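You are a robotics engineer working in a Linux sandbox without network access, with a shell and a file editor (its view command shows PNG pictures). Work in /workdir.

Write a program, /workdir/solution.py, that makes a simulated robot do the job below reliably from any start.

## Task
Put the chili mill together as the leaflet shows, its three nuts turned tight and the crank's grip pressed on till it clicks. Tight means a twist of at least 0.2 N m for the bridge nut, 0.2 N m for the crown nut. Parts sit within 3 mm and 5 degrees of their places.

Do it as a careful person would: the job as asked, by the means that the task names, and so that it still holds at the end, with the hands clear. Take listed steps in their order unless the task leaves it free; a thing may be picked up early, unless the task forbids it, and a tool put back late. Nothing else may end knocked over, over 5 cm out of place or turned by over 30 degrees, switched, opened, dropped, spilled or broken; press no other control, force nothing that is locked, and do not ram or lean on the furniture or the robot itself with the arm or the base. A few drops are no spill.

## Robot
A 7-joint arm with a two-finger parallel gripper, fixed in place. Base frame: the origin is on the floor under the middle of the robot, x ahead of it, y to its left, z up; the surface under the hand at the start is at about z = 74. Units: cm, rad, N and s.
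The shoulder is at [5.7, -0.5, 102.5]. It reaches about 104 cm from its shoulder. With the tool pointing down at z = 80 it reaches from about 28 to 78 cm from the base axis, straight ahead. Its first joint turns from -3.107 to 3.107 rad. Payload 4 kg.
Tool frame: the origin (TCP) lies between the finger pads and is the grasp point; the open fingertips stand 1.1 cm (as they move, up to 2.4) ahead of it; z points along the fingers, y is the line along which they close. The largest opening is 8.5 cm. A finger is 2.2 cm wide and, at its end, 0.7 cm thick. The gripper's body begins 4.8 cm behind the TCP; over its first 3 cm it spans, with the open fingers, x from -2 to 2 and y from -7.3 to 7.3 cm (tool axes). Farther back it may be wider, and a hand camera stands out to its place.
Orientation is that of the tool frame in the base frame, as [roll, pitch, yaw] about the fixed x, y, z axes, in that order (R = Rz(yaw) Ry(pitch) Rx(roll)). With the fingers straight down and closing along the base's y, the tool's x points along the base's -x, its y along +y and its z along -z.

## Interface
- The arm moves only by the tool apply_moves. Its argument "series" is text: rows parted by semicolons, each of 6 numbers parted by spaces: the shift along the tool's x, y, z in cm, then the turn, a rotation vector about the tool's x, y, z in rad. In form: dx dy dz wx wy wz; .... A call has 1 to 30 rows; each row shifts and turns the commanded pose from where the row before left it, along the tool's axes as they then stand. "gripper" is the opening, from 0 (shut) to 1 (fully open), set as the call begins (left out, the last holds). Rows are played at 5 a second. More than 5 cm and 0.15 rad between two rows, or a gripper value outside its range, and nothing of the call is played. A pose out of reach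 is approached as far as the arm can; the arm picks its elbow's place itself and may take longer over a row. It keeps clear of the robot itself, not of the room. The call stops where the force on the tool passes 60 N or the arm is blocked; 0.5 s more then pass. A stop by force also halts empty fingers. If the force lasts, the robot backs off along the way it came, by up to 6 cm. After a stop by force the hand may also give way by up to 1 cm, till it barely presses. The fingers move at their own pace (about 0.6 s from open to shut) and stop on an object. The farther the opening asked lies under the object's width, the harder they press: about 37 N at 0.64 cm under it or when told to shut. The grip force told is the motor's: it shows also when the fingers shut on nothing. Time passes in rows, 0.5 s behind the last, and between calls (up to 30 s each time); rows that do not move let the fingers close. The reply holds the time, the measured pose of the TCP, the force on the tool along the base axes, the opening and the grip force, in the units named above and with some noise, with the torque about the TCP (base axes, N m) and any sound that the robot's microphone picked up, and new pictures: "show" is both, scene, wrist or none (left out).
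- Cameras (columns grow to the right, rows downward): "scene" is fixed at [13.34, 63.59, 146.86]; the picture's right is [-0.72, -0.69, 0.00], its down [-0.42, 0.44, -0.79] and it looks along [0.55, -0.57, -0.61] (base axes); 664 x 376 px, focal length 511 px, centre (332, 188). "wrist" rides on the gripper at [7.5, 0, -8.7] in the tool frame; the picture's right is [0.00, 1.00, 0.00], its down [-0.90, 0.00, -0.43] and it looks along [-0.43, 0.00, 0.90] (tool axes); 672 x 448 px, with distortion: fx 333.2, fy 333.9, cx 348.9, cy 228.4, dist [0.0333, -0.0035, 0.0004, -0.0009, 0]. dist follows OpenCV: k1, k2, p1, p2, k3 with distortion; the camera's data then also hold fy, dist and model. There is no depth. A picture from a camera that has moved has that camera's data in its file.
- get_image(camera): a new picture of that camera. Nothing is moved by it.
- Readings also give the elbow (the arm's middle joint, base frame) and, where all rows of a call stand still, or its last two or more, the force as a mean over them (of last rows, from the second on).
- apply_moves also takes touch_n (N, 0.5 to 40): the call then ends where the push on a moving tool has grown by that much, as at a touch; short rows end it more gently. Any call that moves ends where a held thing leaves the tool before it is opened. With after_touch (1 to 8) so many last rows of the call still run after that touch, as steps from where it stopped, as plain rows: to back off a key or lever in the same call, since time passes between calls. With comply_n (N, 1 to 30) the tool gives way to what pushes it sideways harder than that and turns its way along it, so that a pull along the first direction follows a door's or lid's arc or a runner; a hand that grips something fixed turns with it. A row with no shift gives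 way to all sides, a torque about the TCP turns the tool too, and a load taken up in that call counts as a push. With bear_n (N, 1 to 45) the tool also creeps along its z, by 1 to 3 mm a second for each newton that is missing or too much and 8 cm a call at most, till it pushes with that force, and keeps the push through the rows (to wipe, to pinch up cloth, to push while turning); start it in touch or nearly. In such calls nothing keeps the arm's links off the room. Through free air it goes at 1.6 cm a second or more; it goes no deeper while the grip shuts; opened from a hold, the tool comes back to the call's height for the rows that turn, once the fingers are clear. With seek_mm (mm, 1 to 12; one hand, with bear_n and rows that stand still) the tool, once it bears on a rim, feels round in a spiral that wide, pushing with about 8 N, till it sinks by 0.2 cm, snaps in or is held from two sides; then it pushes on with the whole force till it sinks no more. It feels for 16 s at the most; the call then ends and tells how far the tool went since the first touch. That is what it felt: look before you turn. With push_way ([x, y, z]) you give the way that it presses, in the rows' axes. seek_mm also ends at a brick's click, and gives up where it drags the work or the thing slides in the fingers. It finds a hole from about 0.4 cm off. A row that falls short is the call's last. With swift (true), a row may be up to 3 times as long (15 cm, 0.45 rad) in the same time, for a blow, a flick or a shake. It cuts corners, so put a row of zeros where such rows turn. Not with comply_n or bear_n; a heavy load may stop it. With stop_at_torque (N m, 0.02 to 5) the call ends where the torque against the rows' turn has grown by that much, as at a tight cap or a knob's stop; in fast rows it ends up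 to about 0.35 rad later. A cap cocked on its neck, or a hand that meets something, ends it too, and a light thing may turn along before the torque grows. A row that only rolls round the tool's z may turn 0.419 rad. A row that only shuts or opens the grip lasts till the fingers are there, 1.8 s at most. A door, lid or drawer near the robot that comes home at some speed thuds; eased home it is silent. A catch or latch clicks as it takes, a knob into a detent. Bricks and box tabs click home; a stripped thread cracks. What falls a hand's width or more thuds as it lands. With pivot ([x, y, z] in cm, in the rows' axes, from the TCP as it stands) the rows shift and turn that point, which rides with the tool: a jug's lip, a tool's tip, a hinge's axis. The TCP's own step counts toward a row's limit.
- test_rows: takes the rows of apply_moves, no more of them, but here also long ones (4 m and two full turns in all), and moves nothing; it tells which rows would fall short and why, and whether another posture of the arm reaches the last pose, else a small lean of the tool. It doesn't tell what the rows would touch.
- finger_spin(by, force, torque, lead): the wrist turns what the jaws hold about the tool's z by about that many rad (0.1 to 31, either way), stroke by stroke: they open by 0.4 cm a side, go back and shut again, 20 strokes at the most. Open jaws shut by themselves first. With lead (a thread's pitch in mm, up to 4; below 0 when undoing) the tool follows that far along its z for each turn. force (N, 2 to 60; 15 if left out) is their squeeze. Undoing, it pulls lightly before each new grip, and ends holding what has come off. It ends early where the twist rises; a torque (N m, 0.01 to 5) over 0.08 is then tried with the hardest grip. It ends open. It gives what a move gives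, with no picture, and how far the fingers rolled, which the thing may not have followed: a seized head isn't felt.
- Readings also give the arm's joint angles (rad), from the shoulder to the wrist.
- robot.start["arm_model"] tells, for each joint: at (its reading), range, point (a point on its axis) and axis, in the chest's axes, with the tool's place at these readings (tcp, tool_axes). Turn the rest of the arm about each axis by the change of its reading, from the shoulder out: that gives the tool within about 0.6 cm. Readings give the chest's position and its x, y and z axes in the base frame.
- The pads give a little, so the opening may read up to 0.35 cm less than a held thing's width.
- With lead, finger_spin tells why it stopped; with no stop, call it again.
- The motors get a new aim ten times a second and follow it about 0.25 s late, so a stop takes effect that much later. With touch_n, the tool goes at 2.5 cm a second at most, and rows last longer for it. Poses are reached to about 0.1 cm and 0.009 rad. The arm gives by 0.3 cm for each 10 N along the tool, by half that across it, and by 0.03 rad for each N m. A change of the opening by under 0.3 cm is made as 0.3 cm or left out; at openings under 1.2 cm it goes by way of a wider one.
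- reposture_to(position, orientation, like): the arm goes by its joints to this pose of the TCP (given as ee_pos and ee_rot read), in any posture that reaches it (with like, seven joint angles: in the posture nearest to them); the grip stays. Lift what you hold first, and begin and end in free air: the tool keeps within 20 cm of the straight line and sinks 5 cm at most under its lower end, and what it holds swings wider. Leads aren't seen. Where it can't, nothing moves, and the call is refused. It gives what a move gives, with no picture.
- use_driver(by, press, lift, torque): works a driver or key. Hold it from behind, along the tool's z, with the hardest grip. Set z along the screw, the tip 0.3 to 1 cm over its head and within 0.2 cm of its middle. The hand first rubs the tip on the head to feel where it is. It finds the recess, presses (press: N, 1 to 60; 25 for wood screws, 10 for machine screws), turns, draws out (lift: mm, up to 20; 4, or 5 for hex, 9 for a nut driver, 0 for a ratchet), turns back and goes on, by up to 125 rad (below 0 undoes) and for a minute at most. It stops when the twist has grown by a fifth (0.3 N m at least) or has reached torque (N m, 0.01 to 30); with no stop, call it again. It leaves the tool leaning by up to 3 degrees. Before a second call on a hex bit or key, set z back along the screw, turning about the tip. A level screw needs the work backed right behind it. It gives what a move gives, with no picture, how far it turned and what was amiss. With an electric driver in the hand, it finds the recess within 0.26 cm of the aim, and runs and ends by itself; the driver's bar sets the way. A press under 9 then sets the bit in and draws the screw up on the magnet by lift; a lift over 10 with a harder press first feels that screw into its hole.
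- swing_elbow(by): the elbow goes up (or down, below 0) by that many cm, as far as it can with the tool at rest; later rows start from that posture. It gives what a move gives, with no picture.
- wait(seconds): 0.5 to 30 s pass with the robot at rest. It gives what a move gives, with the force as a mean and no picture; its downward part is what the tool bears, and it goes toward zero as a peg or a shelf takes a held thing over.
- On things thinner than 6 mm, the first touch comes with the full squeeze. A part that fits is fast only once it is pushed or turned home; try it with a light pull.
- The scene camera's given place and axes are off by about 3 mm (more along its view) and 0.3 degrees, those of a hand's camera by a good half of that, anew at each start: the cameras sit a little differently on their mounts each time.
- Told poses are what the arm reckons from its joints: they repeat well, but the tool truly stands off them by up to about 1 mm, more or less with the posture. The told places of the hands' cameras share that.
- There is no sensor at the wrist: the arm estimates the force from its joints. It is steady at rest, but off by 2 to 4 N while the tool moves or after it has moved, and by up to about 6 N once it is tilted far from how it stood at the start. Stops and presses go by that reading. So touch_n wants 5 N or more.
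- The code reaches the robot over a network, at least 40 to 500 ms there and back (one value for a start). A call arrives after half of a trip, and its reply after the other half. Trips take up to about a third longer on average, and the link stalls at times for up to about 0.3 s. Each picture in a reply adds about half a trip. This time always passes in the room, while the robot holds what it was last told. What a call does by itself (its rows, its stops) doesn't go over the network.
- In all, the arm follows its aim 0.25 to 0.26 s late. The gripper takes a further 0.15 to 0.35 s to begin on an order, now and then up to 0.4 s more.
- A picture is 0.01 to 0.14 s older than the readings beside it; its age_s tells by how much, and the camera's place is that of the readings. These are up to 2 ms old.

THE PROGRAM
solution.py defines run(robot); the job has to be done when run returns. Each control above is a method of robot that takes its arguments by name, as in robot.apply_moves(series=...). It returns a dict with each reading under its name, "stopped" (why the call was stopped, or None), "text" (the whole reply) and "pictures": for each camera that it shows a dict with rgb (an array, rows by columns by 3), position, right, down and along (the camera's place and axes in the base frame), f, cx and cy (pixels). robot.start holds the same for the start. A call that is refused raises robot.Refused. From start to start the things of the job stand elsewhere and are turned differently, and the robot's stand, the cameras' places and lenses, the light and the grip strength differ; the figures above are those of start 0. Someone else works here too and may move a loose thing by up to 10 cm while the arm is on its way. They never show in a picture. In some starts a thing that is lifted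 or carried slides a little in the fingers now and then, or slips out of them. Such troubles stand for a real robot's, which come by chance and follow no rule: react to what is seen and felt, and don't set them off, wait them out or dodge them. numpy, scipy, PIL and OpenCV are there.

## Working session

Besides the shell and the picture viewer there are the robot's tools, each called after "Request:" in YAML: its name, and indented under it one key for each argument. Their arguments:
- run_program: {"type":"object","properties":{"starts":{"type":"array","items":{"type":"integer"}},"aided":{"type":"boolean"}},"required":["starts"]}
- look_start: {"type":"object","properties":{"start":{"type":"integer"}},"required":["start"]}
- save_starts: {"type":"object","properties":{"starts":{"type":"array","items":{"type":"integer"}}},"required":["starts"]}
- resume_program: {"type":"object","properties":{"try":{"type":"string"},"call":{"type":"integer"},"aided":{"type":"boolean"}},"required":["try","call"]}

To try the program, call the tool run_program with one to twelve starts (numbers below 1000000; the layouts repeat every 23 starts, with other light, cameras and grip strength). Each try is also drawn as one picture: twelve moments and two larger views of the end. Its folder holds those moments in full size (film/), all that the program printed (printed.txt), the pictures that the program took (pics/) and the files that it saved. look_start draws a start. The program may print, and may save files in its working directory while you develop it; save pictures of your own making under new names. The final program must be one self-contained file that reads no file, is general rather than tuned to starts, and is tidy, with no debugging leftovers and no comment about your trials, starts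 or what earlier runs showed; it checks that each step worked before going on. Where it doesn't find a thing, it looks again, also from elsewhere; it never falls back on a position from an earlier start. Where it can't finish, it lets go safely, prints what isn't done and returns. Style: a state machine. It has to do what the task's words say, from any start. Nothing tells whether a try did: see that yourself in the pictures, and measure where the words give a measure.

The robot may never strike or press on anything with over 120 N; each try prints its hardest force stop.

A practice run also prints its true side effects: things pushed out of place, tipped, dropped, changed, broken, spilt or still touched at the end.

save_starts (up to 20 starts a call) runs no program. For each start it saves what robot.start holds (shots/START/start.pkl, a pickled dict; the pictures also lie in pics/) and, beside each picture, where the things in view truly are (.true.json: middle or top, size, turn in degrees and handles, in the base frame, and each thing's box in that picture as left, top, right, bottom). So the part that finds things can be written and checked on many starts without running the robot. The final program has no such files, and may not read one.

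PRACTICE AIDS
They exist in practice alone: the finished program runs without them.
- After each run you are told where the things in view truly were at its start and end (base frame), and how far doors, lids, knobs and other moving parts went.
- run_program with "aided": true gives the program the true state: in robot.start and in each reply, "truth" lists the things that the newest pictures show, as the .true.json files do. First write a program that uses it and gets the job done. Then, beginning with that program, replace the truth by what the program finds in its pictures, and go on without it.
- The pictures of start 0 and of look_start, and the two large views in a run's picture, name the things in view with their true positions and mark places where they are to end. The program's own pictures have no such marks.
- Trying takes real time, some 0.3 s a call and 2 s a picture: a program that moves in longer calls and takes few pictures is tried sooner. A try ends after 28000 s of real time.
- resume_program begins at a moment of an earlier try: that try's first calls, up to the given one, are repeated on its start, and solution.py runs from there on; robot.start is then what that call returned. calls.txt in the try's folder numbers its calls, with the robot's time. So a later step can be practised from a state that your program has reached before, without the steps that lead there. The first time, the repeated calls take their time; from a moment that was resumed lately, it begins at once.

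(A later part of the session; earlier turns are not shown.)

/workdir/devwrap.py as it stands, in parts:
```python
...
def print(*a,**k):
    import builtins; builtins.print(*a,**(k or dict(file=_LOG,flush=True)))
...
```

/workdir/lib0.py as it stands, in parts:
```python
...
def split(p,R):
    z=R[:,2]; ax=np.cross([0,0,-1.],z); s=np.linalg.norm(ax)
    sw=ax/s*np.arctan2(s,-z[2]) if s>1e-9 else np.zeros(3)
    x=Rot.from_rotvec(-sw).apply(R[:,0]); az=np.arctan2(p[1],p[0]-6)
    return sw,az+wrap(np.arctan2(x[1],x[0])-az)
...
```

```bash
cd /workdir && grep -n -i -E "truth|open\(|pickle|np\.load|imread|os\.|start [0-9]|trial|earlier|TODO|debug" solution.py | cut -c1-200 | head; grep -n "print(" solution.py; awk 'length>130' solution.py | wc -l; head -12 src/z_weights.py | cut -c1-160; tail -5 src/z_weights.py | cut -c1-160; python -c "print([(s,s%23) for s in range(184,230)])"
```

```text
1904:                print(f'{state.__name__}: {trouble}')
2289:        print('not done:', ', '.join(self.room.loose))
2296:            print('the mill is put together')
4


# ---------------------------------------------------------------- the weights of the network, packed

WEIGHTS = """
c-kDgcerKQS)aM`&U>GH&dqfzS9Pw=y0`1L1hNPsiX?_0z(cgb44N_U;At8gdyw%k1{;H=F+&nyz%m+OKuFyxwYt^n+*Q?G>DJBn<g{~Gd+p`j^Y0C3ukd}p
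?|sj+fAhPa*!ZpF_cktVKfCdV|MFuSkN)uYZrt}H4{zLg^cOe2{L_EFacBFNH-2vK|Jd-J`q&2hzV(ft{db?<c=-GN?Z(HI=Ehfl|G#d0_=o=T@;B}M-czUl
x1EhEfBKzIU0L~;&s`k<;N?#@KYsbaFZ|V0_kTj)8sg*2&wb6WUEcif|N8Rr@poMQ_doh?FaN6ck*#lS{PI(;=g*U~*&4dt+gU%2%`s+^WP4~siq_sAOa}9$
5z7l7c*mTG;q95Xm{P0HofPS>vXj>?n4><dgLL?2px#g4cY0u58_JbNb+Gv^#(3`?#1^Bj<2LV+%PHJV9)D|v95h>Lax>JEhw1T$?gO_E!?O?8mM`Q{ZT032
U_9nOFtJa!qp%u*52elXG^%m-U^fk^djExunR=5m?f#SJ382aP-{Y#OBkB&wHc;xL6Zd^?F?{gc{dw#(y1sVC*_yvI%GYB(rElG7F?H*AmXl#+LF4@f@v{d#
_U2#gxOG{FbEv1$eXh{%F821|TOiQkm%*}r`Y*qBG$hfteZHyv!~EtGXGixx`wdp@>ziNX&c@2$ufKk{@yd-Q`_cM#zj)_OawdnLZUx%yQ{L6n;_iC%jC1Yf
U#GF=8*eHHU$=Do$8LVs8=c7fuzeTg+q3HTsgvLT$uzt^{t-IB7X~Si)t5fk8=NEO2|9meew;2J8aM74-o$R^t=+S{m&m8jeuRZc`Dyz3^iqE(OfsXVb*gkr
-~Q$k-}&Yf-+uC`KYHrP$DjPu|Mth<{l?SZc<Nh!^3)UGeDbL$o_G?zpZeAl-+tiUjrH{hHt&7!dpGX;h5PQm|Go#_d;j`eueH3??JoA`=X?ELzuTYdH5>1~
^Dg*$$DMb+>s@!=efK^0+;i`H-hKC@pZe_YeDdR;_{^t2_Q^-!@n=5siBJFIM_YckleA*dh}%Ke597G)g^kaD=?h={mtXk(uYU2%U-{A(;QNbT{_?;0%5y(>
_6I-w(f6PI;a@!S{b#=a=TATP+_OJ;?v0DDoO}Jk8<#G<e(uVJS6+Sn%~#(#fAP=0_uW5x=IOt9`q^ine*VvY^z`?B_{`JKJoowk-&ZT>_2O<bi5fk>)oI6m
JLxqK#?yo8{&=*X?(OXjv&m?f?jLL)9PIBL?A_em+dn)QZ%+?)_xHz2y3$%%&d#+3x2<HQ3jKcpfez3@
"""
[(184, 0), (185, 1), (186, 2), (187, 3), (188, 4), (189, 5), (190, 6), (191, 7), (192, 8), (193, 9), (194, 10), (195, 11), (196, 12), (197, 13), (198, 14), (199, 15), (200, 16), (201, 17), (202, 18), (203, 19), (204, 20), (205, 21), (206, 22), (207, 0), (208, 1), (209, 2), (210, 3), (211, 4), (212, 5), (213, 6), (214, 7), (215, 8), (216, 9), (217, 10), (218, 11), (219, 12), (220, 13), (221, 14), (222, 15), (223, 16), (224, 17), (225, 18), (226, 19), (227, 20), (228, 21), (229, 22)]
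```

Request:
run_program:
  starts: [184,185,186,187,188,189,190,191,192,193,194,195]

```text
start 184: the program ran to its end; ended at 1457 s after 487 calls; force stops 0; side effects: none; picture: runs/021_start184/film.png
truly, at the start (base frame, cm): mill case middle [67.2, -0.8, 84.3], turned -90.0 degrees; spice till middle [45.6, 4.6, 75.5], turned 1.0 degrees; cone burr middle [68.7, 13.2, 76.8], turned -90.0 degrees; ring burr middle [74.0, 22.3, 76.2], turned 62.0 degrees; spacer sleeve middle [54.1, 30.1, 75.7], turned -58.0 degrees; mill hopper middle [72.9, 33.4, 76.9], turned -98.0 degrees; mill bridge middle [76.7, -21.3, 76.6], turned -90.0 degrees; thrust washer middle [60.7, -26.8, 76.2], turned -90.0 degrees; setting collar middle [46.6, -29.3, 74.5], turned 47.0 degrees; mill crank middle [69.2, -19.7, 77.0], turned -90.0 degrees; bridge nut middle [44.4, -11.3, 74.7], turned 30.0 degrees; bridge nut middle [58.0, -16.3, 75.9], turned 87.0 degrees; crown nut middle [44.3, -16.3, 75.1], turned 166.0 degrees; crank grip middle [54.3, -9.8, 76.6], turned -146.0 degrees; mill board middle [65.2, -0.8, 75.2], turned -90.0 degrees
truly, at the end (base frame, cm): mill case middle [67.1, -0.8, 84.3], turned -90.0 degrees; spice till middle [68.0, -0.9, 78.2], turned -90.0 degrees; cone burr middle [69.7, -0.7, 83.3], turned -100.0 degrees; ring burr middle [69.6, -0.7, 82.7], turned 43.0 degrees; spacer sleeve middle [69.8, -0.7, 86.6], turned 51.0 degrees; mill hopper middle [69.6, -0.6, 85.3], turned -36.0 degrees; mill bridge middle [69.6, -0.8, 88.9], turned 90.0 degrees; setting collar middle [69.7, -0.7, 90.3], turned 18.0 degrees; mill crank middle [72.2, -3.7, 92.6], turned -50.0 degrees; bridge nut middle [69.7, 4.9, 90.0],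 turned -36.0 degrees; bridge nut middle [69.7, -6.5, 90.0], turned 90.0 degrees; crown nut middle [69.7, -0.8, 93.5], turned -96.0 degrees; crank grip middle [74.8, -6.8, 94.4], turned 160.0 degrees; mill board middle [65.2, -0.8, 75.2], turned -90.0 degrees
carry: the arm did not get there: stopped in row 7: the held thing left the tool; the commanded pose is now the measured one
carry: the arm did not get there: stopped in row 12: the held thing left the tool; the commanded pose is now the measured one
the mill is put together

start 185: the program ran to its end; ended at 1336 s after 414 calls; force stops 0; side effects: none; picture: runs/021_start185/film.png
truly, at the start (base frame, cm): mill case middle [62.2, 14.2, 84.3], turned -90.0 degrees; spice till middle [41.1, 25.9, 76.2], turned -11.0 degrees; cone burr middle [56.0, 45.6, 76.2], turned -140.0 degrees; ring burr middle [71.3, 30.2, 76.2], turned 40.0 degrees; spacer sleeve middle [55.3, 28.1, 76.9], turned 36.0 degrees; mill hopper middle [65.4, 41.2, 78.1], turned 83.0 degrees; mill bridge middle [71.7, -6.3, 76.6], turned -90.0 degrees; thrust washer middle [55.7, -11.8, 76.2], turned -90.0 degrees; setting collar middle [43.2, -8.7, 75.3], turned 35.0 degrees; mill crank middle [64.1, -4.1, 76.6], turned -2.0 degrees; bridge nut middle [45.1, -18.0, 74.7], turned 1.0 degrees; bridge nut middle [50.1, -14.7, 75.9], turned -135.0 degrees; crown nut middle [48.1, 14.9, 76.3], turned 10.0 degrees; crank grip middle [41.1, 4.5, 75.4], turned -151.0 degrees
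truly, at the end (base frame, cm): mill case middle [62.1, 14.2, 84.3], turned -90.0 degrees; spice till middle [63.1, 14.3, 78.2], turned -89.0 degrees; cone burr middle [64.7, 14.2, 83.3], turned 133.0 degrees; ring burr middle [64.7, 14.1, 82.7], turned -78.0 degrees; spacer sleeve middle [64.7, 14.1, 86.6], turned -143.0 degrees; mill hopper middle [64.7, 14.1, 85.3], turned -44.0 degrees; mill bridge middle [64.6, 14.2, 88.9], turned -90.0 degrees; setting collar middle [64.7, 14.2, 90.3], turned -2.0 degrees; mill crank middle [67.3, 11.3, 92.6], turned -48.0 degrees; bridge nut middle [64.7, 19.9, 90.0], turned 73.0 degrees; bridge nut middle [64.7, 8.5, 90.0], turned 165.0 degrees; crown nut middle [64.7, 14.2, 93.5], turned -57.0 degrees; crank grip middle [70.0, 8.3, 94.4], turned 162.0 degrees; mill board middle [60.2, 14.2, 75.2], turned -90.0 degrees
the mill is put together

start 186: the program ran to its end; ended at 1440 s after 447 calls; force stops 0; side effects: none; picture: runs/021_start186/film.png
truly, at the start (base frame, cm): mill case middle [67.2, -10.8, 84.3], turned -90.0 degrees; spice till middle [48.2, 5.6, 76.5], turned -13.0 degrees; cone burr middle [61.3, 21.0, 76.1], turned 29.0 degrees; ring burr middle [71.8, 3.9, 76.2], turned 89.0 degrees; spacer sleeve middle [56.5, 17.1, 76.9], turned -173.0 degrees; mill hopper middle [73.7, 22.4, 77.5], turned -173.0 degrees; mill bridge middle [76.7, -31.3, 76.6], turned -90.0 degrees; thrust washer middle [60.7, -36.8, 76.2], turned -90.0 degrees; setting collar middle [51.6, -29.7, 75.7], turned 140.0 degrees; mill crank middle [67.5, -24.9, 76.6], turned 58.0 degrees; bridge nut middle [53.1, -10.4, 75.9], turned 118.0 degrees; bridge nut middle [45.5, -30.8, 74.7], turned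 -145.0 degrees; crown nut middle [45.7, -11.8, 75.1], turned -65.0 degrees; crank grip middle [51.8, -16.9, 76.6], turned 95.0 degrees; mill board middle [65.2, -10.8, 75.2], turned -90.0 degrees
truly, at the end (base frame, cm): mill case middle [67.2, -10.8, 84.3], turned -90.0 degrees; spice till middle [68.1, -10.9, 78.2], turned -90.0 degrees; cone burr middle [69.7, -10.7, 83.3], turned -57.0 degrees; ring burr middle [69.7, -10.7, 82.7], turned 175.0 degrees; mill hopper middle [69.7, -10.6, 85.3], turned -173.0 degrees; mill bridge middle [69.7, -10.8, 88.9], turned -90.0 degrees; setting collar middle [69.7, -10.8, 90.3], turned 177.0 degrees; mill crank middle [72.2, -13.8, 92.6], turned -50.0 degrees; bridge nut middle [69.7, -16.5, 90.0], turned 103.0 degrees; bridge nut middle [69.7, -5.1, 90.0], turned -178.0 degrees; crown nut middle [69.7, -10.8, 93.5], turned -97.0 degrees; crank grip middle [74.8, -16.9, 94.4], turned -139.0 degrees; mill board middle [65.2, -10.8, 75.2], turned -90.0 degrees
the mill is put together

start 187: the program ran to its end; ended at 1462 s after 437 calls; force stops 0; side effects: none; picture: runs/021_start187/film.png
truly, at the start (base frame, cm): mill case middle [62.8, -11.2, 84.3], turned 6.0 degrees; spice till middle [44.6, 8.9, 76.7], turned -40.0 degrees; cone burr middle [63.1, 4.8, 76.8], turned -108.0 degrees; ring burr middle [71.2, 3.7, 76.2], turned -90.0 degrees; spacer sleeve middle [49.8, -6.1, 76.9], turned 122.0 degrees; mill hopper middle [69.0, 22.6, 76.9], turned -150.0 degrees; mill bridge middle [71.7, -31.3, 76.6], turned -90.0 degrees; thrust washer middle [55.7, -36.8, 76.2], turned -90.0 degrees; setting collar middle [53.0, -47.2, 74.5], turned -17.0 degrees; mill crank middle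 [76.8, -38.3, 75.9], turned -99.0 degrees; bridge nut middle [39.2, -30.1, 74.7], turned 36.0 degrees; bridge nut middle [42.8, -23.3, 74.7], turned 102.0 degrees; crown nut middle [48.6, -17.8, 76.3], turned -172.0 degrees; crank grip middle [41.5, -2.7, 75.4], turned -69.0 degrees
truly, at the end (base frame, cm): mill case middle [62.8, -11.2, 84.3], turned 6.0 degrees; spice till middle [62.6, -10.3, 78.2], turned 6.0 degrees; cone burr middle [62.5, -8.7, 83.3], turned 103.0 degrees; ring burr middle [62.6, -8.8, 82.7], turned 89.0 degrees; mill hopper middle [62.7, -8.8, 85.3], turned 180.0 degrees; mill bridge middle [62.6, -8.7, 88.9], turned 6.0 degrees; setting collar middle [62.5, -8.8, 90.3], turned 15.0 degrees; mill crank middle [65.2, -5.9, 92.6], turned 46.0 degrees; bridge nut middle [68.2, -8.1, 90.0], turned 117.0 degrees; bridge nut middle [56.9, -9.3, 90.0], turned 102.0 degrees; crown nut middle [62.5, -8.7, 93.5], turned 176.0 degrees; crank grip middle [68.1, -3.0, 94.4], turned 75.0 degrees; mill board middle [60.2, -10.8, 75.2], turned -90.0 degrees; leaflet middle [87.9, 16.0, 87.3], turned -90.0 degrees
the mill is put together

start 188: the program ran to its end; ended at 1409 s after 424 calls; force stops 0; side effects: none; picture: runs/021_start188/film.png
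truly, at the start (base frame, cm): mill case middle [60.8, -10.4, 84.3], turned 4.0 degrees; spice till middle [45.8, -3.9, 76.3], turned 29.0 degrees; cone burr middle [62.1, 18.4, 76.8], turned -21.0 degrees; ring burr middle [75.0, -6.6, 76.2], turned 92.0 degrees; spacer sleeve middle [51.9, 15.5, 76.9], turned -95.0 degrees; mill hopper middle [74.9, 7.8, 78.1], turned -171.0 degrees; mill bridge middle [76.7, -31.3, 76.6], turned -90.0 degrees; thrust washer middle [60.7, -36.8, 76.2], turned -90.0 degrees; setting collar middle [45.0, -32.1, 74.5], turned -143.0 degrees; mill crank middle [67.2, -26.6, 76.6], turned -16.0 degrees; bridge nut middle [53.4, -34.9, 75.9], turned -68.0 degrees; bridge nut middle [45.9, -42.9, 74.7], turned -94.0 degrees; crown nut middle [45.5, -22.5, 75.1], turned 24.0 degrees; crank grip middle [57.1, -28.9, 76.6], turned -168.0 degrees; mill board middle [65.2, -10.8, 75.2], turned -90.0 degrees
truly, at the end (base frame, cm): mill case middle [60.8, -10.4, 84.3], turned 4.0 degrees; spice till middle [60.8, -9.4, 78.2], turned 3.0 degrees; cone burr middle [60.6, -7.8, 83.3], turned 58.0 degrees; ring burr middle [60.7, -7.9, 82.7], turned -167.0 degrees; spacer sleeve middle [60.7, -7.8, 86.6], turned -171.0 degrees; mill hopper middle [60.7, -7.8, 85.3], turned 170.0 degrees; mill bridge middle [60.7, -7.9, 88.9], turned 3.0 degrees; setting collar middle [60.6, -7.9, 90.3], turned 148.0 degrees; mill crank middle [63.6, -5.3, 92.6], turned 41.0 degrees; bridge nut middle [55.0, -8.2, 90.0], turned -103.0 degrees; bridge nut middle [66.3, -7.5, 90.0], turned -93.0 degrees; crown nut middle [60.6, -7.8, 93.5], turned -4.0 degrees; crank grip middle [66.6, -2.6, 94.4], turned -107.0 degrees; mill board middle [65.2, -10.8,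 75.2], turned -90.0 degrees; leaflet middle [93.4, 20.5, 87.3], turned -90.0 degrees
the mill is put together

start 189: the program ran to its end; ended at 1819 s after 578 calls; force stops 0; side effects: none; picture: runs/021_start189/film.png
truly, at the start (base frame, cm): mill case middle [74.9, 21.5, 84.1], turned 180.0 degrees; spice till middle [40.2, 35.2, 76.2], turned -146.0 degrees; cone burr middle [62.5, 28.5, 76.8], turned 124.0 degrees; ring burr middle [70.9, 35.9, 76.2], turned 98.0 degrees; spacer sleeve middle [46.3, 52.0, 76.9], turned 5.0 degrees; mill hopper middle [59.8, 38.1, 78.1], turned -68.0 degrees; mill bridge middle [71.7, 3.7, 76.6], turned -90.0 degrees; thrust washer middle [55.7, -1.8, 76.2], turned -90.0 degrees; setting collar middle [48.0, 15.8, 75.7], turned -37.0 degrees; mill crank middle [59.3, -9.9, 75.4], turned 166.0 degrees; bridge nut middle [47.1, 24.5, 75.9], turned 166.0 degrees; bridge nut middle [52.9, 23.6, 75.9], turned 18.0 degrees; crown nut middle [50.3, 7.2, 76.3], turned 25.0 degrees; crank grip middle [37.3, -2.8, 75.4], turned -28.0 degrees
truly, at the end (base frame, cm): mill case middle [66.9, 20.0, 84.3], turned 147.0 degrees; spice till middle [66.2, 19.3, 78.2], turned 147.0 degrees; cone burr middle [65.5, 17.9, 83.3], turned -65.0 degrees; ring burr middle [65.6, 17.9, 82.7], turned 64.0 degrees; mill hopper middle [65.5, 17.9, 85.3], turned -92.0 degrees; mill bridge middle [65.5, 17.9, 88.9], turned -34.0 degrees; setting collar middle [65.5, 17.9, 90.3], turned -95.0 degrees; mill crank middle [61.6, 17.5, 92.6], turned -174.0 degrees; bridge nut middle [60.7, 21.0, 90.0], turned 96.0 degrees; crown nut middle [65.5, 17.9, 93.5], turned 70.0 degrees; crank grip middle [57.6, 17.0,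 94.4], turned 171.0 degrees; mill board middle [60.2, 24.3, 75.2], turned -90.0 degrees
lift: the arm did not get there: stopped in row 4: the held thing left the tool; the commanded pose is now the measured one
carry: the arm did not get there: stopped in row 4: the held thing left the tool; the commanded pose is now the measured one
the mill is put together

start 190: the program ran to its end; ended at 1431 s after 446 calls; force stops 0; side effects: none; picture: runs/021_start190/film.png
truly, at the start (base frame, cm): mill case middle [62.2, -5.8, 84.3], turned -90.0 degrees; spice till middle [41.7, -10.7, 76.3], turned -64.0 degrees; cone burr middle [74.9, -2.5, 76.8], turned -114.0 degrees; ring burr middle [56.4, 12.5, 76.2], turned 122.0 degrees; spacer sleeve middle [54.4, 18.4, 76.9], turned -179.0 degrees; mill hopper middle [66.2, 24.1, 78.1], turned 170.0 degrees; mill bridge middle [71.7, -26.3, 76.6], turned -90.0 degrees; thrust washer middle [55.7, -31.8, 76.2], turned -90.0 degrees; setting collar middle [54.2, -17.6, 75.7], turned 38.0 degrees; mill crank middle [56.1, -40.1, 75.4], turned 168.0 degrees; bridge nut middle [46.9, 8.8, 75.9], turned 177.0 degrees; bridge nut middle [49.1, -3.1, 75.9], turned -86.0 degrees; crown nut middle [48.3, -27.5, 76.3], turned 42.0 degrees; crank grip middle [39.1, -36.1, 75.4], turned 30.0 degrees
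truly, at the end (base frame, cm): mill case middle [62.2, -5.8, 84.3], turned -90.0 degrees; cone burr middle [64.8, -5.8, 83.3], turned -26.0 degrees; ring burr middle [64.7, -5.9, 82.7], turned -177.0 degrees; spacer sleeve middle [64.8, -5.8, 86.6], turned 160.0 degrees; mill hopper middle [64.7, -5.9, 85.3], turned 43.0 degrees; mill bridge middle [64.8, -5.7, 88.9], turned 90.0 degrees; setting collar middle [64.7, -5.8, 90.3], turned 81.0 degrees; mill crank middle [67.2, -8.8, 92.6], turned -51.0 degrees; bridge nut middle [64.7, -11.5, 90.0], turned -161.0 degrees; bridge nut middle [64.7, -0.1, 90.0], turned -81.0 degrees; crown nut middle [64.7, -5.8, 93.5], turned -87.0 degrees; crank grip middle [69.8, -12.0, 94.4], turned 55.0 degrees; mill board middle [60.2, -5.8, 75.2], turned -90.0 degrees
the mill is put together

start 191: the program ran to its end; ended at 1467 s after 470 calls; force stops 0; side effects: none; picture: runs/021_start191/film.png
truly, at the start (base frame, cm): mill case middle [62.2, -0.8, 84.3], turned -90.0 degrees; spice till middle [49.0, 27.4, 76.7], turned -108.0 degrees; cone burr middle [59.5, 13.4, 76.8], turned 140.0 degrees; ring burr middle [71.2, 13.7, 76.2], turned -90.0 degrees; spacer sleeve middle [41.5, 19.7, 75.7], turned 32.0 degrees; mill hopper middle [66.2, 23.9, 78.1], turned -90.0 degrees; mill bridge middle [71.7, -21.3, 76.6], turned -90.0 degrees; thrust washer middle [55.7, -26.8, 76.2], turned -90.0 degrees; setting collar middle [43.9, -30.6, 75.4], turned -49.0 degrees; mill crank middle [65.3, -15.1, 76.6], turned -54.0 degrees; bridge nut middle [47.6, -7.7, 75.9], turned 102.0 degrees; bridge nut middle [54.6, -35.3, 74.7], turned -54.0 degrees; crown nut middle [45.5, 17.8, 76.3], turned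 -82.0 degrees; crank grip middle [47.6, -1.3, 76.6], turned -31.0 degrees
truly, at the end (base frame, cm): mill case middle [62.2, -0.8, 84.3], turned -90.0 degrees; spice till middle [63.0, -0.9, 78.2], turned -90.0 degrees; cone burr middle [64.7, -0.8, 83.3], turned -144.0 degrees; ring burr middle [64.8, -0.8, 82.7], turned -28.0 degrees; spacer sleeve middle [64.8, -0.8, 86.6], turned -88.0 degrees; mill hopper middle [64.9, -0.8, 85.3], turned -96.0 degrees; mill bridge middle [64.7, -0.9, 88.9], turned 90.0 degrees; setting collar middle [64.7, -0.7, 90.3], turned -49.0 degrees; mill crank middle [67.3, -3.7, 92.6], turned -49.0 degrees; bridge nut middle [64.7, 4.9, 90.0], turned 140.0 degrees; bridge nut middle [64.7, -6.5, 90.0], turned -92.0 degrees; crown nut middle [64.7, -0.8, 93.5], turned 30.0 degrees; crank grip middle [70.0, -6.8, 94.4], turned -160.0 degrees; mill board middle [60.2, -0.8, 75.2], turned -90.0 degrees; leaflet middle [88.2, 24.2, 87.3], turned -90.0 degrees
the mill is put together

start 192: the program ran to its end; ended at 2747 s after 894 calls; force stops 0; side effects: none; picture: runs/021_start192/film.png
truly, at the start (base frame, cm): mill case middle [39.8, -55.1, 84.3], turned -135.0 degrees; spice till middle [41.3, -26.1, 76.5], turned 16.0 degrees; cone burr middle [55.9, -33.5, 76.8], turned -31.0 degrees; ring burr middle [50.1, -47.5, 76.2], turned 138.0 degrees; spacer sleeve middle [26.6, -37.6, 75.7], turned -40.0 degrees; mill hopper middle [63.9, -37.8, 78.1], turned 37.0 degrees; mill bridge middle [32.1, -76.4, 76.6], turned -135.0 degrees; thrust washer middle [16.9, -68.9, 76.2], turned -135.0 degrees; setting collar middle [3.4, -69.7, 74.5], turned -113.0 degrees; mill crank middle [23.1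, -68.1, 76.6], turned 48.0 degrees; bridge nut middle [28.5, -43.6, 75.9], turned 129.0 degrees; bridge nut middle [20.0, -47.9, 75.3], turned -135.0 degrees; crown nut middle [10.0, -75.2, 75.1], turned -111.0 degrees; crank grip middle [14.4, -57.0, 76.6], turned -39.0 degrees
truly, at the end (base frame, cm): mill case middle [39.8, -55.1, 84.3], turned -135.0 degrees; spice till middle [40.5, -55.7, 78.2], turned -135.0 degrees; cone burr middle [41.6, -56.9, 83.3], turned -46.0 degrees; ring burr middle [41.6, -57.0, 82.7], turned -147.0 degrees; spacer sleeve middle [41.6, -56.9, 86.6], turned -38.0 degrees; mill hopper middle [41.6, -57.0, 85.3], turned 46.0 degrees; mill bridge middle [41.6, -56.9, 88.9], turned -135.0 degrees; thrust washer middle [16.9, -68.9, 76.2], turned -135.0 degrees; setting collar middle [3.4, -69.7, 74.5], turned -113.0 degrees; mill crank middle [23.0, -68.1, 76.6], turned 48.0 degrees; bridge nut middle [45.7, -52.9, 90.0], turned -148.0 degrees; bridge nut middle [37.6, -61.0, 90.0], turned -79.0 degrees; crown nut middle [10.0, -75.2, 75.1], turned -111.0 degrees; crank grip middle [14.2, -57.3, 76.6], turned -125.0 degrees; mill board middle [38.5, -53.7, 75.2], turned -135.0 degrees; leaflet middle [75.7, -55.0, 87.3], turned -135.0 degrees
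carry: the arm did not get there: stopped in row 6: the held thing left the tool; the commanded pose is now the measured one
insert: the second nut drops over the thread
insert: the second nut drops over the thread
insert: the second nut drops over the thread
plan_mounting: there is no way to mount the second nut
insert: the second nut drops over the thread
verify: the second nut stands -0.3 cm out of its seat
verify: the second nut stands -0.3 cm out of its seat
plan_mounting: the second nut could not be made out
carry: the arm did not get there: stopped in row 16: the held thing left the tool; the commanded pose is now the measured one
plan_mounting: there is no way to mount the second nut
plan_mounting: there is no way to mount the second nut
plan_mounting: there is no way to mount the second nut
insert: the second nut drops over the thread
insert: the second nut drops over the thread
insert: the second nut drops over the thread
not done: second nut, washer, collar, crank, crown, grip

start 193: the program ran to its end; ended at 1469 s after 454 calls; force stops 0; side effects: none; picture: runs/021_start193/film.png
truly, at the start (base frame, cm): mill case middle [62.2, -0.8, 84.3], turned -90.0 degrees; spice till middle [51.6, 29.6, 76.7], turned 156.0 degrees; cone burr middle [60.8, 10.9, 76.8], turned -126.0 degrees; ring burr middle [72.7, 12.8, 76.2], turned 8.0 degrees; spacer sleeve middle [43.2, 6.3, 75.7], turned 119.0 degrees; mill hopper middle [66.5, 27.4, 78.1], turned 71.0 degrees; mill bridge middle [71.7, -21.3, 76.6], turned -90.0 degrees; thrust washer middle [55.7, -26.8, 76.2], turned -90.0 degrees; setting collar middle [54.9, -33.3, 74.5], turned -104.0 degrees; mill crank middle [63.1, -24.6, 76.8], turned -159.0 degrees; bridge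 nut middle [47.2, 12.0, 75.9], turned 108.0 degrees; bridge nut middle [47.8, -5.7, 75.9], turned 71.0 degrees; crown nut middle [41.1, -5.2, 75.1], turned -121.0 degrees; crank grip middle [43.4, -35.0, 75.4], turned 50.0 degrees; mill board middle [60.2, -0.8, 75.2], turned -90.0 degrees
truly, at the end (base frame, cm): mill case middle [62.1, -0.8, 84.3], turned -90.0 degrees; spice till middle [62.9, -0.8, 78.2], turned -90.0 degrees; cone burr middle [64.7, -0.8, 83.3], turned -47.0 degrees; ring burr middle [64.6, -0.9, 82.7], turned 42.0 degrees; spacer sleeve middle [64.7, -0.8, 86.6], turned 139.0 degrees; mill hopper middle [64.6, -0.9, 85.3], turned -57.0 degrees; mill bridge middle [64.6, -0.9, 88.9], turned 90.0 degrees; setting collar middle [64.7, -0.7, 90.3], turned 42.0 degrees; mill crank middle [67.3, -3.8, 92.6], turned -50.0 degrees; bridge nut middle [64.7, 4.9, 90.0], turned 136.0 degrees; bridge nut middle [64.7, -6.5, 90.0], turned 36.0 degrees; crown nut middle [64.7, -0.8, 93.5], turned -175.0 degrees; crank grip middle [69.9, -6.9, 94.4], turned 173.0 degrees; mill board middle [60.2, -0.8, 75.2], turned -90.0 degrees
carry: the arm did not get there: stopped in row 6: the held thing left the tool; the commanded pose is now the measured one
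the mill is put together

start 194: the program ran to its end; ended at 1522 s after 475 calls; force stops 0; side effects: none; picture: runs/021_start194/film.png
truly, at the start (base frame, cm): mill case middle [62.2, -25.8, 84.3], turned -90.0 degrees; spice till middle [45.5, -18.5, 76.7], turned -90.0 degrees; cone burr middle [61.9, -8.3, 76.8], turned -136.0 degrees; ring burr middle [69.7, -4.7, 76.2], turned 174.0 degrees; spacer sleeve middle [41.3, -4.1, 74.8], turned 93.0 degrees; mill hopper middle [60.8, 6.3, 77.6], turned -17.0 degrees; mill bridge middle [71.7, -46.3, 76.6], turned -90.0 degrees; thrust washer middle [55.7, -51.8, 76.2], turned -90.0 degrees; setting collar middle [44.8, -37.9, 75.7], turned 135.0 degrees; mill crank middle [62.8, -47.0, 77.0], turned -62.0 degrees; bridge nut middle [52.2, -43.9, 75.9], turned 121.0 degrees; bridge nut middle [47.2, -27.1, 75.9], turned 36.0 degrees; crown nut middle [42.0, -50.1, 75.1], turned -27.0 degrees; crank grip middle [46.2, -45.1, 76.6], turned 25.0 degrees
truly, at the end (base frame, cm): mill case middle [62.2, -25.8, 84.3], turned -90.0 degrees; spice till middle [62.9, -25.8, 78.2], turned -91.0 degrees; cone burr middle [64.7, -25.8, 83.3], turned -127.0 degrees; ring burr middle [64.7, -25.9, 82.7], turned -92.0 degrees; spacer sleeve middle [64.7, -25.8, 86.6], turned 40.0 degrees; mill hopper middle [64.7, -25.9, 85.3], turned -153.0 degrees; mill bridge middle [64.6, -25.8, 88.9], turned -90.0 degrees; setting collar middle [64.7, -25.7, 90.3], turned -154.0 degrees; mill crank middle [67.2, -28.8, 92.6], turned -51.0 degrees; bridge nut middle [64.7, -31.5, 90.0], turned 124.0 degrees; bridge nut middle [64.7, -20.1, 90.0], turned 103.0 degrees; crown nut middle [64.7, -25.8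, 93.5], turned 42.0 degrees; crank grip middle [69.8, -31.9, 94.4], turned 83.0 degrees; mill board middle [60.2, -25.8, 75.2], turned -90.0 degrees; leaflet middle [87.8, 2.5, 87.3], turned -89.0 degrees
the mill is put together

start 195: the program ran to its end; ended at 1601 s after 541 calls; force stops 0; side effects: none; picture: runs/021_start195/film.png
truly, at the start (base frame, cm): mill case middle [66.8, -9.4, 84.3], turned -89.0 degrees; spice till middle [48.9, -21.7, 76.7], turned -89.0 degrees; cone burr middle [65.4, 7.2, 76.8], turned -177.0 degrees; ring burr middle [73.8, 4.0, 76.2], turned 53.0 degrees; spacer sleeve middle [49.0, 18.0, 76.9], turned -37.0 degrees; mill hopper middle [69.5, 20.5, 78.1], turned 62.0 degrees; mill bridge middle [76.6, -29.8, 76.6], turned -89.0 degrees; thrust washer middle [60.6, -35.5, 76.2], turned -89.0 degrees; setting collar middle [51.1, -6.9, 75.7], turned 94.0 degrees; mill crank middle [83.2, -15.4, 76.2], turned -12.0 degrees; bridge nut middle [55.7, -36.6, 75.9], turned 64.0 degrees; bridge nut middle [54.8, -31.0, 75.9], turned 174.0 degrees; crown nut middle [46.0, -43.2, 75.1], turned 110.0 degrees; crank grip middle [44.8, -37.1, 75.4], turned 87.0 degrees; mill board middle [64.8, -9.4, 75.2], turned -89.0 degrees
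truly, at the end (base frame, cm): mill case middle [66.8, -9.4, 84.3], turned -89.0 degrees; spice till middle [67.7, -9.4, 78.2], turned -90.0 degrees; cone burr middle [69.3, -9.4, 83.3], turned 178.0 degrees; ring burr middle [69.4, -9.3, 82.7], turned 127.0 degrees; mill hopper middle [69.4, -9.3, 85.3], turned 118.0 degrees; mill bridge middle [69.4, -9.3, 88.9], turned -89.0 degrees; setting collar middle [69.3, -9.3, 90.3], turned 101.0 degrees; mill crank middle [72.0, -12.2, 92.6], turned -48.0 degrees; bridge nut middle [69.4, -15.0, 90.0], turned -30.0 degrees; bridge nut middle [69.3, -3.6, 90.0], turned 134.0 degrees; crown nut middle [69.4, -9.3, 93.5], turned 156.0 degrees; crank grip middle [74.7, -15.2, 94.4], turned -122.0 degrees; mill board middle [64.8, -9.4, 75.2], turned -89.0 degrees
carry: the arm did not get there: stopped in row 10: the held thing left the tool; the commanded pose is now the measured one
carry: the arm did not get there: stopped in row 4: the held thing left the tool; the commanded pose is now the measured one
the mill is put together
```

```bash
cd /workdir; ls runs/021_start192 runs/021_start192/film; ls runs/021_start192/pics | wc -l; head -5 runs/021_start192/calls.txt | cut -c1-300; grep -n "finger_spin\|left the tool" runs/021_start192/calls.txt | cut -c1-200
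```

```text
runs/021_start192:
calls.txt
film
film.png
pics
printed.txt
solution.py

runs/021_start192/film:
00_0s.png
01_110s.png
02_253s.png
03_744s.png
04_937s.png
05_1144s.png
06_1670s.png
07_2217s.png
08_2314s.png
09_2507s.png
10_2617s.png
11_2747s.png
598
1 0.1 s get_image
2 0.2 s get_image
3 4.6 s reposture_to
4 6.8 s apply_moves
5 6.9 s get_image
232:232 534.7 s finger_spin
233:233 594.1 s finger_spin
234:234 648.2 s finger_spin
532:532 1232.9 s finger_spin
533:533 1304.9 s finger_spin
534:534 1376.8 s finger_spin
535:535 1449.1 s finger_spin
536:536 1521.5 s finger_spin
547:547 1598.2 s finger_spin
548:548 1670.4 s finger_spin
549:549 1742.2 s finger_spin
550:550 1814.0 s finger_spin
561:561 1892.1 s finger_spin
562:562 1965.0 s finger_spin
563:563 2037.0 s finger_spin
564:564 2109.1 s finger_spin
565:565 2181.3 s finger_spin
```

View /workdir/runs/021_start192/film.png

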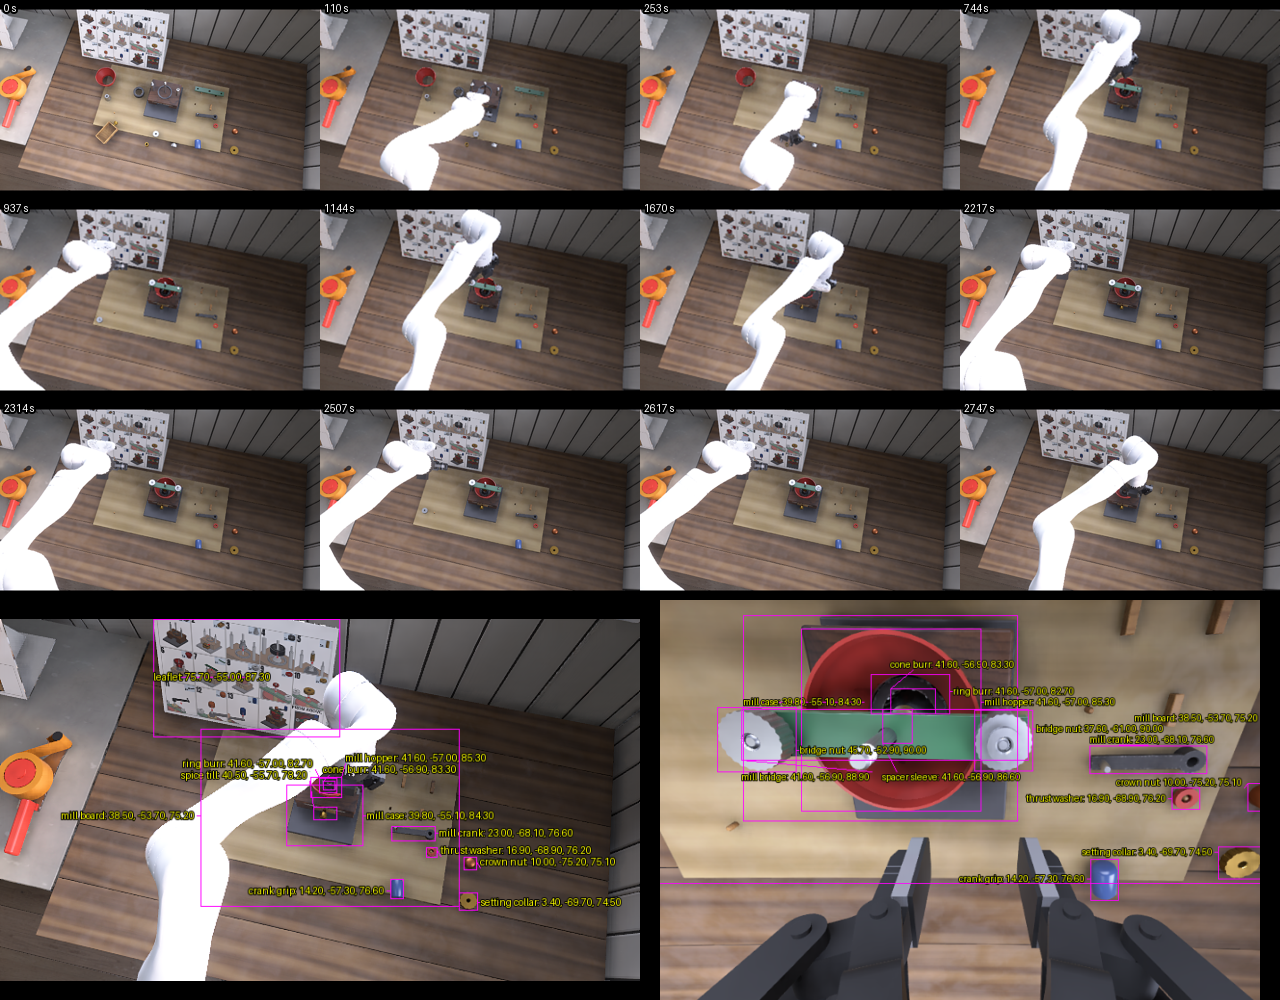

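```bash
cd /workdir && ls runs/021_start192/pics | sed -n '1,6p;590,600p'; python - <<'E'
import re
L=open('runs/021_start192/calls.txt').read().splitlines()
print(len(L)); print([l for l in L[225:245]])
E
cat src/j_eyes.py | sed -n 1,215p
```

```text
000_scene.json
000_scene.png
000_wrist.json
000_wrist.png
001_scene.json
001_scene.png
922_wrist.png
924_wrist.json
924_wrist.png
928_wrist.json
928_wrist.png
933_wrist.json
933_wrist.png
936_wrist.json
936_wrist.png
894
['226 445.6 s apply_moves', '227 449.2 s apply_moves', '228 449.9 s apply_moves', '229 451.7 s apply_moves', '230 469.0 s apply_moves', '231 469.8 s apply_moves', '232 534.7 s finger_spin', '233 594.1 s finger_spin', '234 648.2 s finger_spin', '235 649.4 s apply_moves', '236 651.0 s apply_moves', '237 653.0 s apply_moves', '238 654.3 s apply_moves', '239 654.4 s get_image', '240 654.8 s get_image', '241 658.4 s apply_moves', '242 660.5 s apply_moves', '243 660.6 s get_image', '244 664.8 s apply_moves', '245 664.9 s get_image']


# ---------------------------------------------------------------- looking

NUDGED = 12.0


class Eyes:
    """Takes the hand camera to where it sees what is asked, and keeps the room up to date."""

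    def __init__(self, room):
        self.room, self.arm, self.finder = room, room.arm, Finder(room)
        self.calibrated = False
        self.dice = np.random.default_rng(0)

    def seek_board(self):
        """Finds the board roughly, turning the arm from side to side if it is not in view."""
        views = [self.arm.look_from_above(), self.arm.look()]
        for bearing in (0.0, -0.9, 0.9, None):
            board = find_board(views, self.room.table)
            if board is not None:
                self.room.place('board', board)
                return
            if bearing is not None:
                self.arm.straighten(self.room.perch(bearing))
                views.append(self.arm.look())
        raise Trouble('the board is not in sight')

    def overlook(self, spots):
        """Pictures from high above some spots, given along the board's axes."""
        views = []
        for x, y in spots:
            target = self.room.bodies['board'].pose((x, y, 0))
            pose = viewpoint(target, 38, self.arm.bearing(target), np.radians(88 if y > 0 else 80))
            try:
                self.room.travel(self.room.within_reach(pose), FULL_OPENING)
            except Trouble:
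                continue
            views.append(self.arm.look())
        if not views:
            raise Trouble('the arm cannot get over the board')
        return views

    def calibrate(self, views):
        self.arm.correction = camera_correction(views)
        for view in views:
            view.camera = view.told @ self.arm.correction
        board = Body(BOARD, find_board(views, self.room.table) or self.room.bodies['board'].pose)
        pose = fit_edges([board], views, [1, 1, 0.02, 0, 0, 0.05], reaches=(12, 8, 4, 2))[0]
        self.room.place('board', pose)
        self.calibrated = True

    def survey(self, names):
        """Looks over the whole work place for the named things."""
        if not self.calibrated:
            self.seek_board()
            self.arm.straighten(self.room.perch(self.arm.bearing(self.room.bodies['board'].middle)))
        views = self.overlook([(-22, -14), (0, -14), (22, -14), (22, 6), (0, 6), (-22, 6)])
        if not self.calibrated:
            self.calibrate(views)
        views.append(self.arm.look_from_above())
        for name in self.room.loose:
            if name in self.room.bodies and any(self.has_left(name, view) for view in views[:-1]):
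                del self.room.bodies[name]
        missing = [name for name in names if not self.finder.search(name, views) and name not in self.room.bodies]
        if missing:
            views += self.overlook([(-36, 12), (-38, -10), (-12, -27), (12, -27), (38, -10), (36, 12), (10, 14), (-10, 14)])
            for name in missing:
                if not self.finder.search(name, views):
                    self.follow_hints(name, views)

    def follow_hints(self, name, views):
        """Looks from close by at the spots where the views show something like the thing."""
        shape = SHAPES[kind_of(name)]
        for spot in self.finder.spots(name, views)[:3]:
            close = []
            with contextlib.suppress(Trouble):
                while len(close) < 2:
                    close.append(self.vantage(name, Body(shape, Pose(spot - shape.middle)), 17 + shape.reach, close))
            if close and self.finder.search(name, close):
                return

    def vantage(self, name, body, distance, taken, wish=None):
        """Moves to where the camera sees the body well, from another side than in the views taken."""
        self.room.free_hand(FULL_OPENING)
        corners = body.pose(body.shape.corners[::len(body.shape.corners) // 12 + 1] * 0.8 + 0.2 * body.shape.middle)
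        blockers = [b for b in self.room.others(name, 'board') if norm(b.middle - body.middle) < b.shape.reach + distance]
        options = []
        for azimuth, elevation, further in itertools.product(np.radians(np.arange(0, 360, 20)), (0.8, 1.0, 1.2), (0, 6)):
            pose = viewpoint(body.middle, distance + further, azimuth, elevation, row=0.08)
            eye = pose(CAMERA_MOUNT.t)
            sight = unit(eye - body.middle)
            cost = (self.arm.strain(pose) + 0.15 * further + 0.5 * angle_between(pose.axis, -UP) + 0.4 * elevation
                    + 0.3 * abs(self.arm.lean_and_yaw(pose)[1] - self.arm.lean_and_yaw(self.arm.pose)[1])
                    + sum(4 * max(0, 0.9 - angle_between(sight, view.eye - body.middle)) for view in taken)
                    + (wish(sight) if wish else 0) + self.dice.uniform(0, 0.2))
            if np.isfinite(cost):
                hidden = np.any([b.hides(corners, eye) for b in blockers] + [np.zeros(len(corners))], axis=0)
                options.append((cost + 5 * hidden.mean(), pose))
        for _, pose in sorted(options, key=lambda option: option[0])[:40]:
            if self.room.hand_gap(pose, FULL_OPENING) > 1.8:
                path = self.room.route(self.arm.pose, pose, FULL_OPENING)
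                if path:
                    self.room.drive(path, FULL_OPENING)
                    return self.arm.look()
        raise Trouble(f'there is no place to see the {name} from')

    def inspect(self, name):
        """Measures a loose thing from close by."""
        views = []
        for _ in range(5):
            body = self.room.bodies[name]
            lying = kind_of(name) in ROUND and abs(body.pose.axis[2]) < 0.7 and len(views) != 1
            views.append(self.vantage(name, body, 14.5 + 0.9 * body.shape.reach, views,
                                      (lambda sight: 3 - 4 * abs(sight @ body.pose.axis)) if lying else None))
            if self.has_left(name, views[-1]):
                views = views[-1:]
                if not (self.finder.search(name, views, 0.8) or self.finder.search(name, [self.arm.look_from_above()])):
                    raise Trouble(f'the {name} is not where it was')
                continue
            pose, merit = self.finder.estimate(name, views, body.middle)
            if pose is not None:
                self.room.place(name, pose)
                if len(views) > 1 and merit > 1.2 - 0.15 * (len(views) - 1):
                    self.notice_changes(views[-1], name)
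                    return
        raise Trouble(f'the {name} could not be made out')

    def has_left(self, name, view):
        """Whether the view shows the place of a thing, but not the thing."""
        kind = kind_of(name)
        shown, bare = likeness(kind, self.room.bodies[name].pose, [view], self.room.others(name),
                               set(BACKDROP) - set(labels_of(kind)))
        return shown > 0.35 and bare > 0.55

    def notice_changes(self, view, *skip):
        """Enters loose things that the view shows at new places. Returns whether there were any."""
        changed = False
        for name in self.room.loose:
            if name in skip or name not in self.room.bodies:
                continue
            kind, body = kind_of(name), self.room.bodies[name]
            known = [b for other, b in self.room.bodies.items() if kind_of(other) == kind]
            strays = [p for p in view.patches(labels_of(kind))
                      if p.area > 150 and miss(view, p, body.middle) < NUDGED + body.shape.reach
                      and all(miss(view, p, b.middle) > 0.6 * b.shape.reach + 0.8 for b in known)]
            shown, agreed = likeness(kind, body.pose, [view], self.room.others(name))
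            if strays and (agreed < 0.3 or shown < 0.1) and (kind != 'nut' or shown > 0.35):
                changed |= self.finder.search(name, [view], 1.1 if view.tool else 0.75, NUDGED)
        return changed

    def confirm(self, name):
        """With a last picture just before the grasp: the part's pose, or None if things have been moved."""
        view, body = self.arm.look(), self.room.bodies[name]
        blockers = self.room.others(name, 'leaflet')
        if self.notice_changes(view, name):
            return None
        shown, agreed = likeness(kind_of(name), body.pose, [view], blockers)
        if shown < 0.2:
            return body.pose
        pose, share = fit_edges([body], [view], [0.3, 0.3, 0.01, 0, 0, 0.02], blockers, (10, 6, 3, 2))
        return pose if share > 0.2 and likeness(kind_of(name), pose, [view], blockers)[1] > 0.4 else None

    def in_hand(self, load, view, before=None):
        """How a part sits in the fingers, as a body in the tool frame, and the share of edges that bear that out.

        before is that share at the last look, if there was one since the grasp.
        """
        side, pads = view.tool.R[:, 1], view.tool(UP * (tip_reach(view.opening) - 0.7))
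        along = unit(cross(side, UP))
        axes, sway = np.c_[along, side, cross(along, side)], 0.004 * load.shape.reach

        def fit(ahead, up, pitch, play, reaches):
            start = Pose(pads + axes @ (ahead, 0, up), turn(pitch * side)) @ Pose(-pads) @ view.tool @ load.pose
            pose, share = fit_edges([Body(load.shape, start)], [view], play, (), reaches, axes, pads)
            body = Body(load.shape, view.tool.inverse() @ pose)
            change = body.pose.step_from(load.pose)
            return share - 0.05 * norm(body.middle - load.middle) - 0.2 * norm(change[3:]), share, body

        def best(fits):
            return max(fits, key=lambda f: f[0])

        firm = best(fit(ahead, 0, 0, [0.12, 0.03, 0.02, sway, sway, sway], (6, 4, 2.5, 2)) for ahead in (0, 0.3, -0.3))
        if firm[1] < (0.33 if before is None else before - 0.1) or norm(firm[2].middle - load.middle) > 0.15:
            slid = best(fit(ahead, up, pitch, [0.25, 0.03, 0.25, sway, 0.1, 2 * sway], (8, 5, 3, 2, 2))
                        for ahead, up, pitch in itertools.product((0, 0.4, -0.4), (0, -0.4, -0.9), (0, 0.2, -0.2)))
            firm = slid if slid[0] > firm[0] + 0.03 else firm
        return firm[2], firm[1]

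    def mill_again(self, view, load=None):
        """Corrects the place of the case, and of the parts on it, by one more picture.

        Returns False if the picture shows that place, but not the mill there.
        """
        names = ['case'] + [name for name in self.room.mounted if name in ('hopper', 'bridge')]
        bodies = [self.room.bodies[name] for name in names]
        blockers = self.room.others('leaflet', 'board', *names) + ([Body(load.shape, view.tool @ load.pose)] if load else [])
        if sum(len(seen_edges(view, body, blockers)[0]) for body in bodies) < 20:
            return True
        pose, share = fit_edges(bodies, [view], [0.15, 0.15, 0.005, 0, 0, 0.01], blockers, (8, 5, 3, 2))
        if share > 0.17:
            self.room.place('case', pose)
        return share > 0.17

    def locate_mill(self):
        """Checks the place of the mill from two sides, and measures it anew if it is bare or has moved."""
        before, views = self.room.bodies['case'], []
        while self.room.mounted and len(views) < 2:
            views.append(self.vantage('case', before, 14.5 + 0.9 * before.shape.reach, views))
            if not self.mill_again(views[-1]) or norm(self.room.bodies['case'].pose.t - before.pose.t) > 0.3:
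                return self.inspect('case')
        if not views:
            self.inspect('case')

    def crank_angle(self, view):
```

```bash
cd /workdir && python - <<'E'
import glob,cv2,numpy as np,re,json
fs=sorted(glob.glob('runs/021_start192/pics/*_wrist.png'))
ids=[int(f.split('/')[-1][:3]) for f in fs]
print([i for i in ids if 235<i<600])
print(open(fs[100].replace('.png','.json')).read()[:600])
E
grep -n get_image runs/021_start192/calls.txt | awk -F'[: ]' '$1>235 && $1<570 {printf "%s@%s ", $1,$3}'
```

```text
[238, 242, 245, 248, 254, 257, 277, 281, 283, 286, 289, 293, 302, 304, 307, 310, 318, 321, 323, 325, 327, 329, 331, 333, 338, 340, 343, 348, 351, 359, 363, 373, 375, 377, 379, 381, 384, 386, 388, 393, 395, 398, 403, 406, 415, 419, 428, 430, 432, 434, 436, 438, 440, 442, 448, 450, 453, 456, 459, 468, 472, 480, 482, 484, 486, 488, 490, 492, 494, 499, 501, 507, 509, 511, 513, 515, 517, 519, 521, 526, 528, 531, 534, 537, 539, 552, 555, 557, 559, 561, 563, 565, 567, 570, 588]
{"position": [27.6, -74.7, 111.91], "right": [-0.9623, -0.2721, 0.0044], "down": [-0.2718, 0.9616, 0.0397], "along": [-0.0151, 0.037, -0.9992], "f": 333.2, "cx": 348.9, "cy": 228.4, "fy": 333.9, "dist": [0.0333, -0.0035, 0.0004, -0.0009, 0], "model": "radial", "age_s": 0.052}
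239@654.4 240@654.8 243@660.6 245@664.9 248@672.1 251@676.7 254@699.3 260@706.3 263@711.3 265@715.9 268@721.1 271@725.1 279@737.8 281@744.0 283@747.1 285@749.2 287@751.5 289@753.2 291@755.4 293@758.0 294@758.2 295@761.2 298@765.7 300@770.5 303@777.9 308@784.6 311@790.2 318@801.3 319@801.5 323@812.5 333@829.8 335@836.0 337@839.1 339@841.2 341@843.3 343@845.1 345@847.2 347@849.1 348@849.2 349@852.3 352@857.4 354@862.8 357@867.7 362@873.5 365@879.2 373@890.5 374@890.7 378@901.1 387@917.8 389@924.0 391@926.9 393@929.1 395@931.4 397@933.3 399@935.4 401@937.5 402@937.6 403@940.5 406@945.7 408@951.0 411@958.3 414@962.5 417@969.4 425@980.8 426@981.0 430@992.8 438@1007.7 440@1013.9 442@1016.9 444@1019.1 446@1021.7 448@1024.2 450@1026.9 452@1028.9 453@1029.0 454@1032.3 457@1036.8 459@1041.5 465@1056.5 467@1062.8 469@1065.6 471@1067.8 473@1070.5 475@1072.9 477@1075.8 479@1077.9 480@1078.0 481@1081.1 484@1085.7 486@1090.2 489@1099.0 492@1103.0 495@1110.9 497@1115.4 510@1138.0 512@1144.2 514@1147.2 516@1149.4 518@1151.5 520@1153.3 522@1155.4 524@1157.5 525@1157.7 527@1162.9 541@1529.2 555@1821.9 
```

```bash
cd /workdir && cat > cs.py <<'E'
import sys,cv2,numpy as np
run,out=sys.argv[1:3]; ids=[int(i) for i in sys.argv[3].split(',')]
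crop=[int(v) for v in sys.argv[4].split(',')] if len(sys.argv)>4 else (0,0,672,448)
sc=float(sys.argv[5]) if len(sys.argv)>5 else 0.6; cols=int(sys.argv[6]) if len(sys.argv)>6 else 4
ims=[]
for i in ids:
    im=cv2.imread(f'runs/{run}/pics/{i:03d}_wrist.png')[crop[1]:crop[3],crop[0]:crop[2]]
    im=cv2.resize(im,None,fx=sc,fy=sc,interpolation=cv2.INTER_AREA if sc<1 else cv2.INTER_CUBIC); cv2.putText(im,str(i),(3,14),0,0.5,(0,255,255),1); ims.append(im)
while len(ims)%cols: ims.append(ims[0]*0)
cv2.imwrite(out,np.vstack([np.hstack(ims[k:k+cols]) for k in range(0,len(ims),cols)]))
E
python cs.py 021_start192 v/a.png 238,242,245,248,254,257,277,281,283,286,289,293,302,304,307,310,318,321,323,325 0,0,672,448 0.55 4
```

```text
(no output)
```

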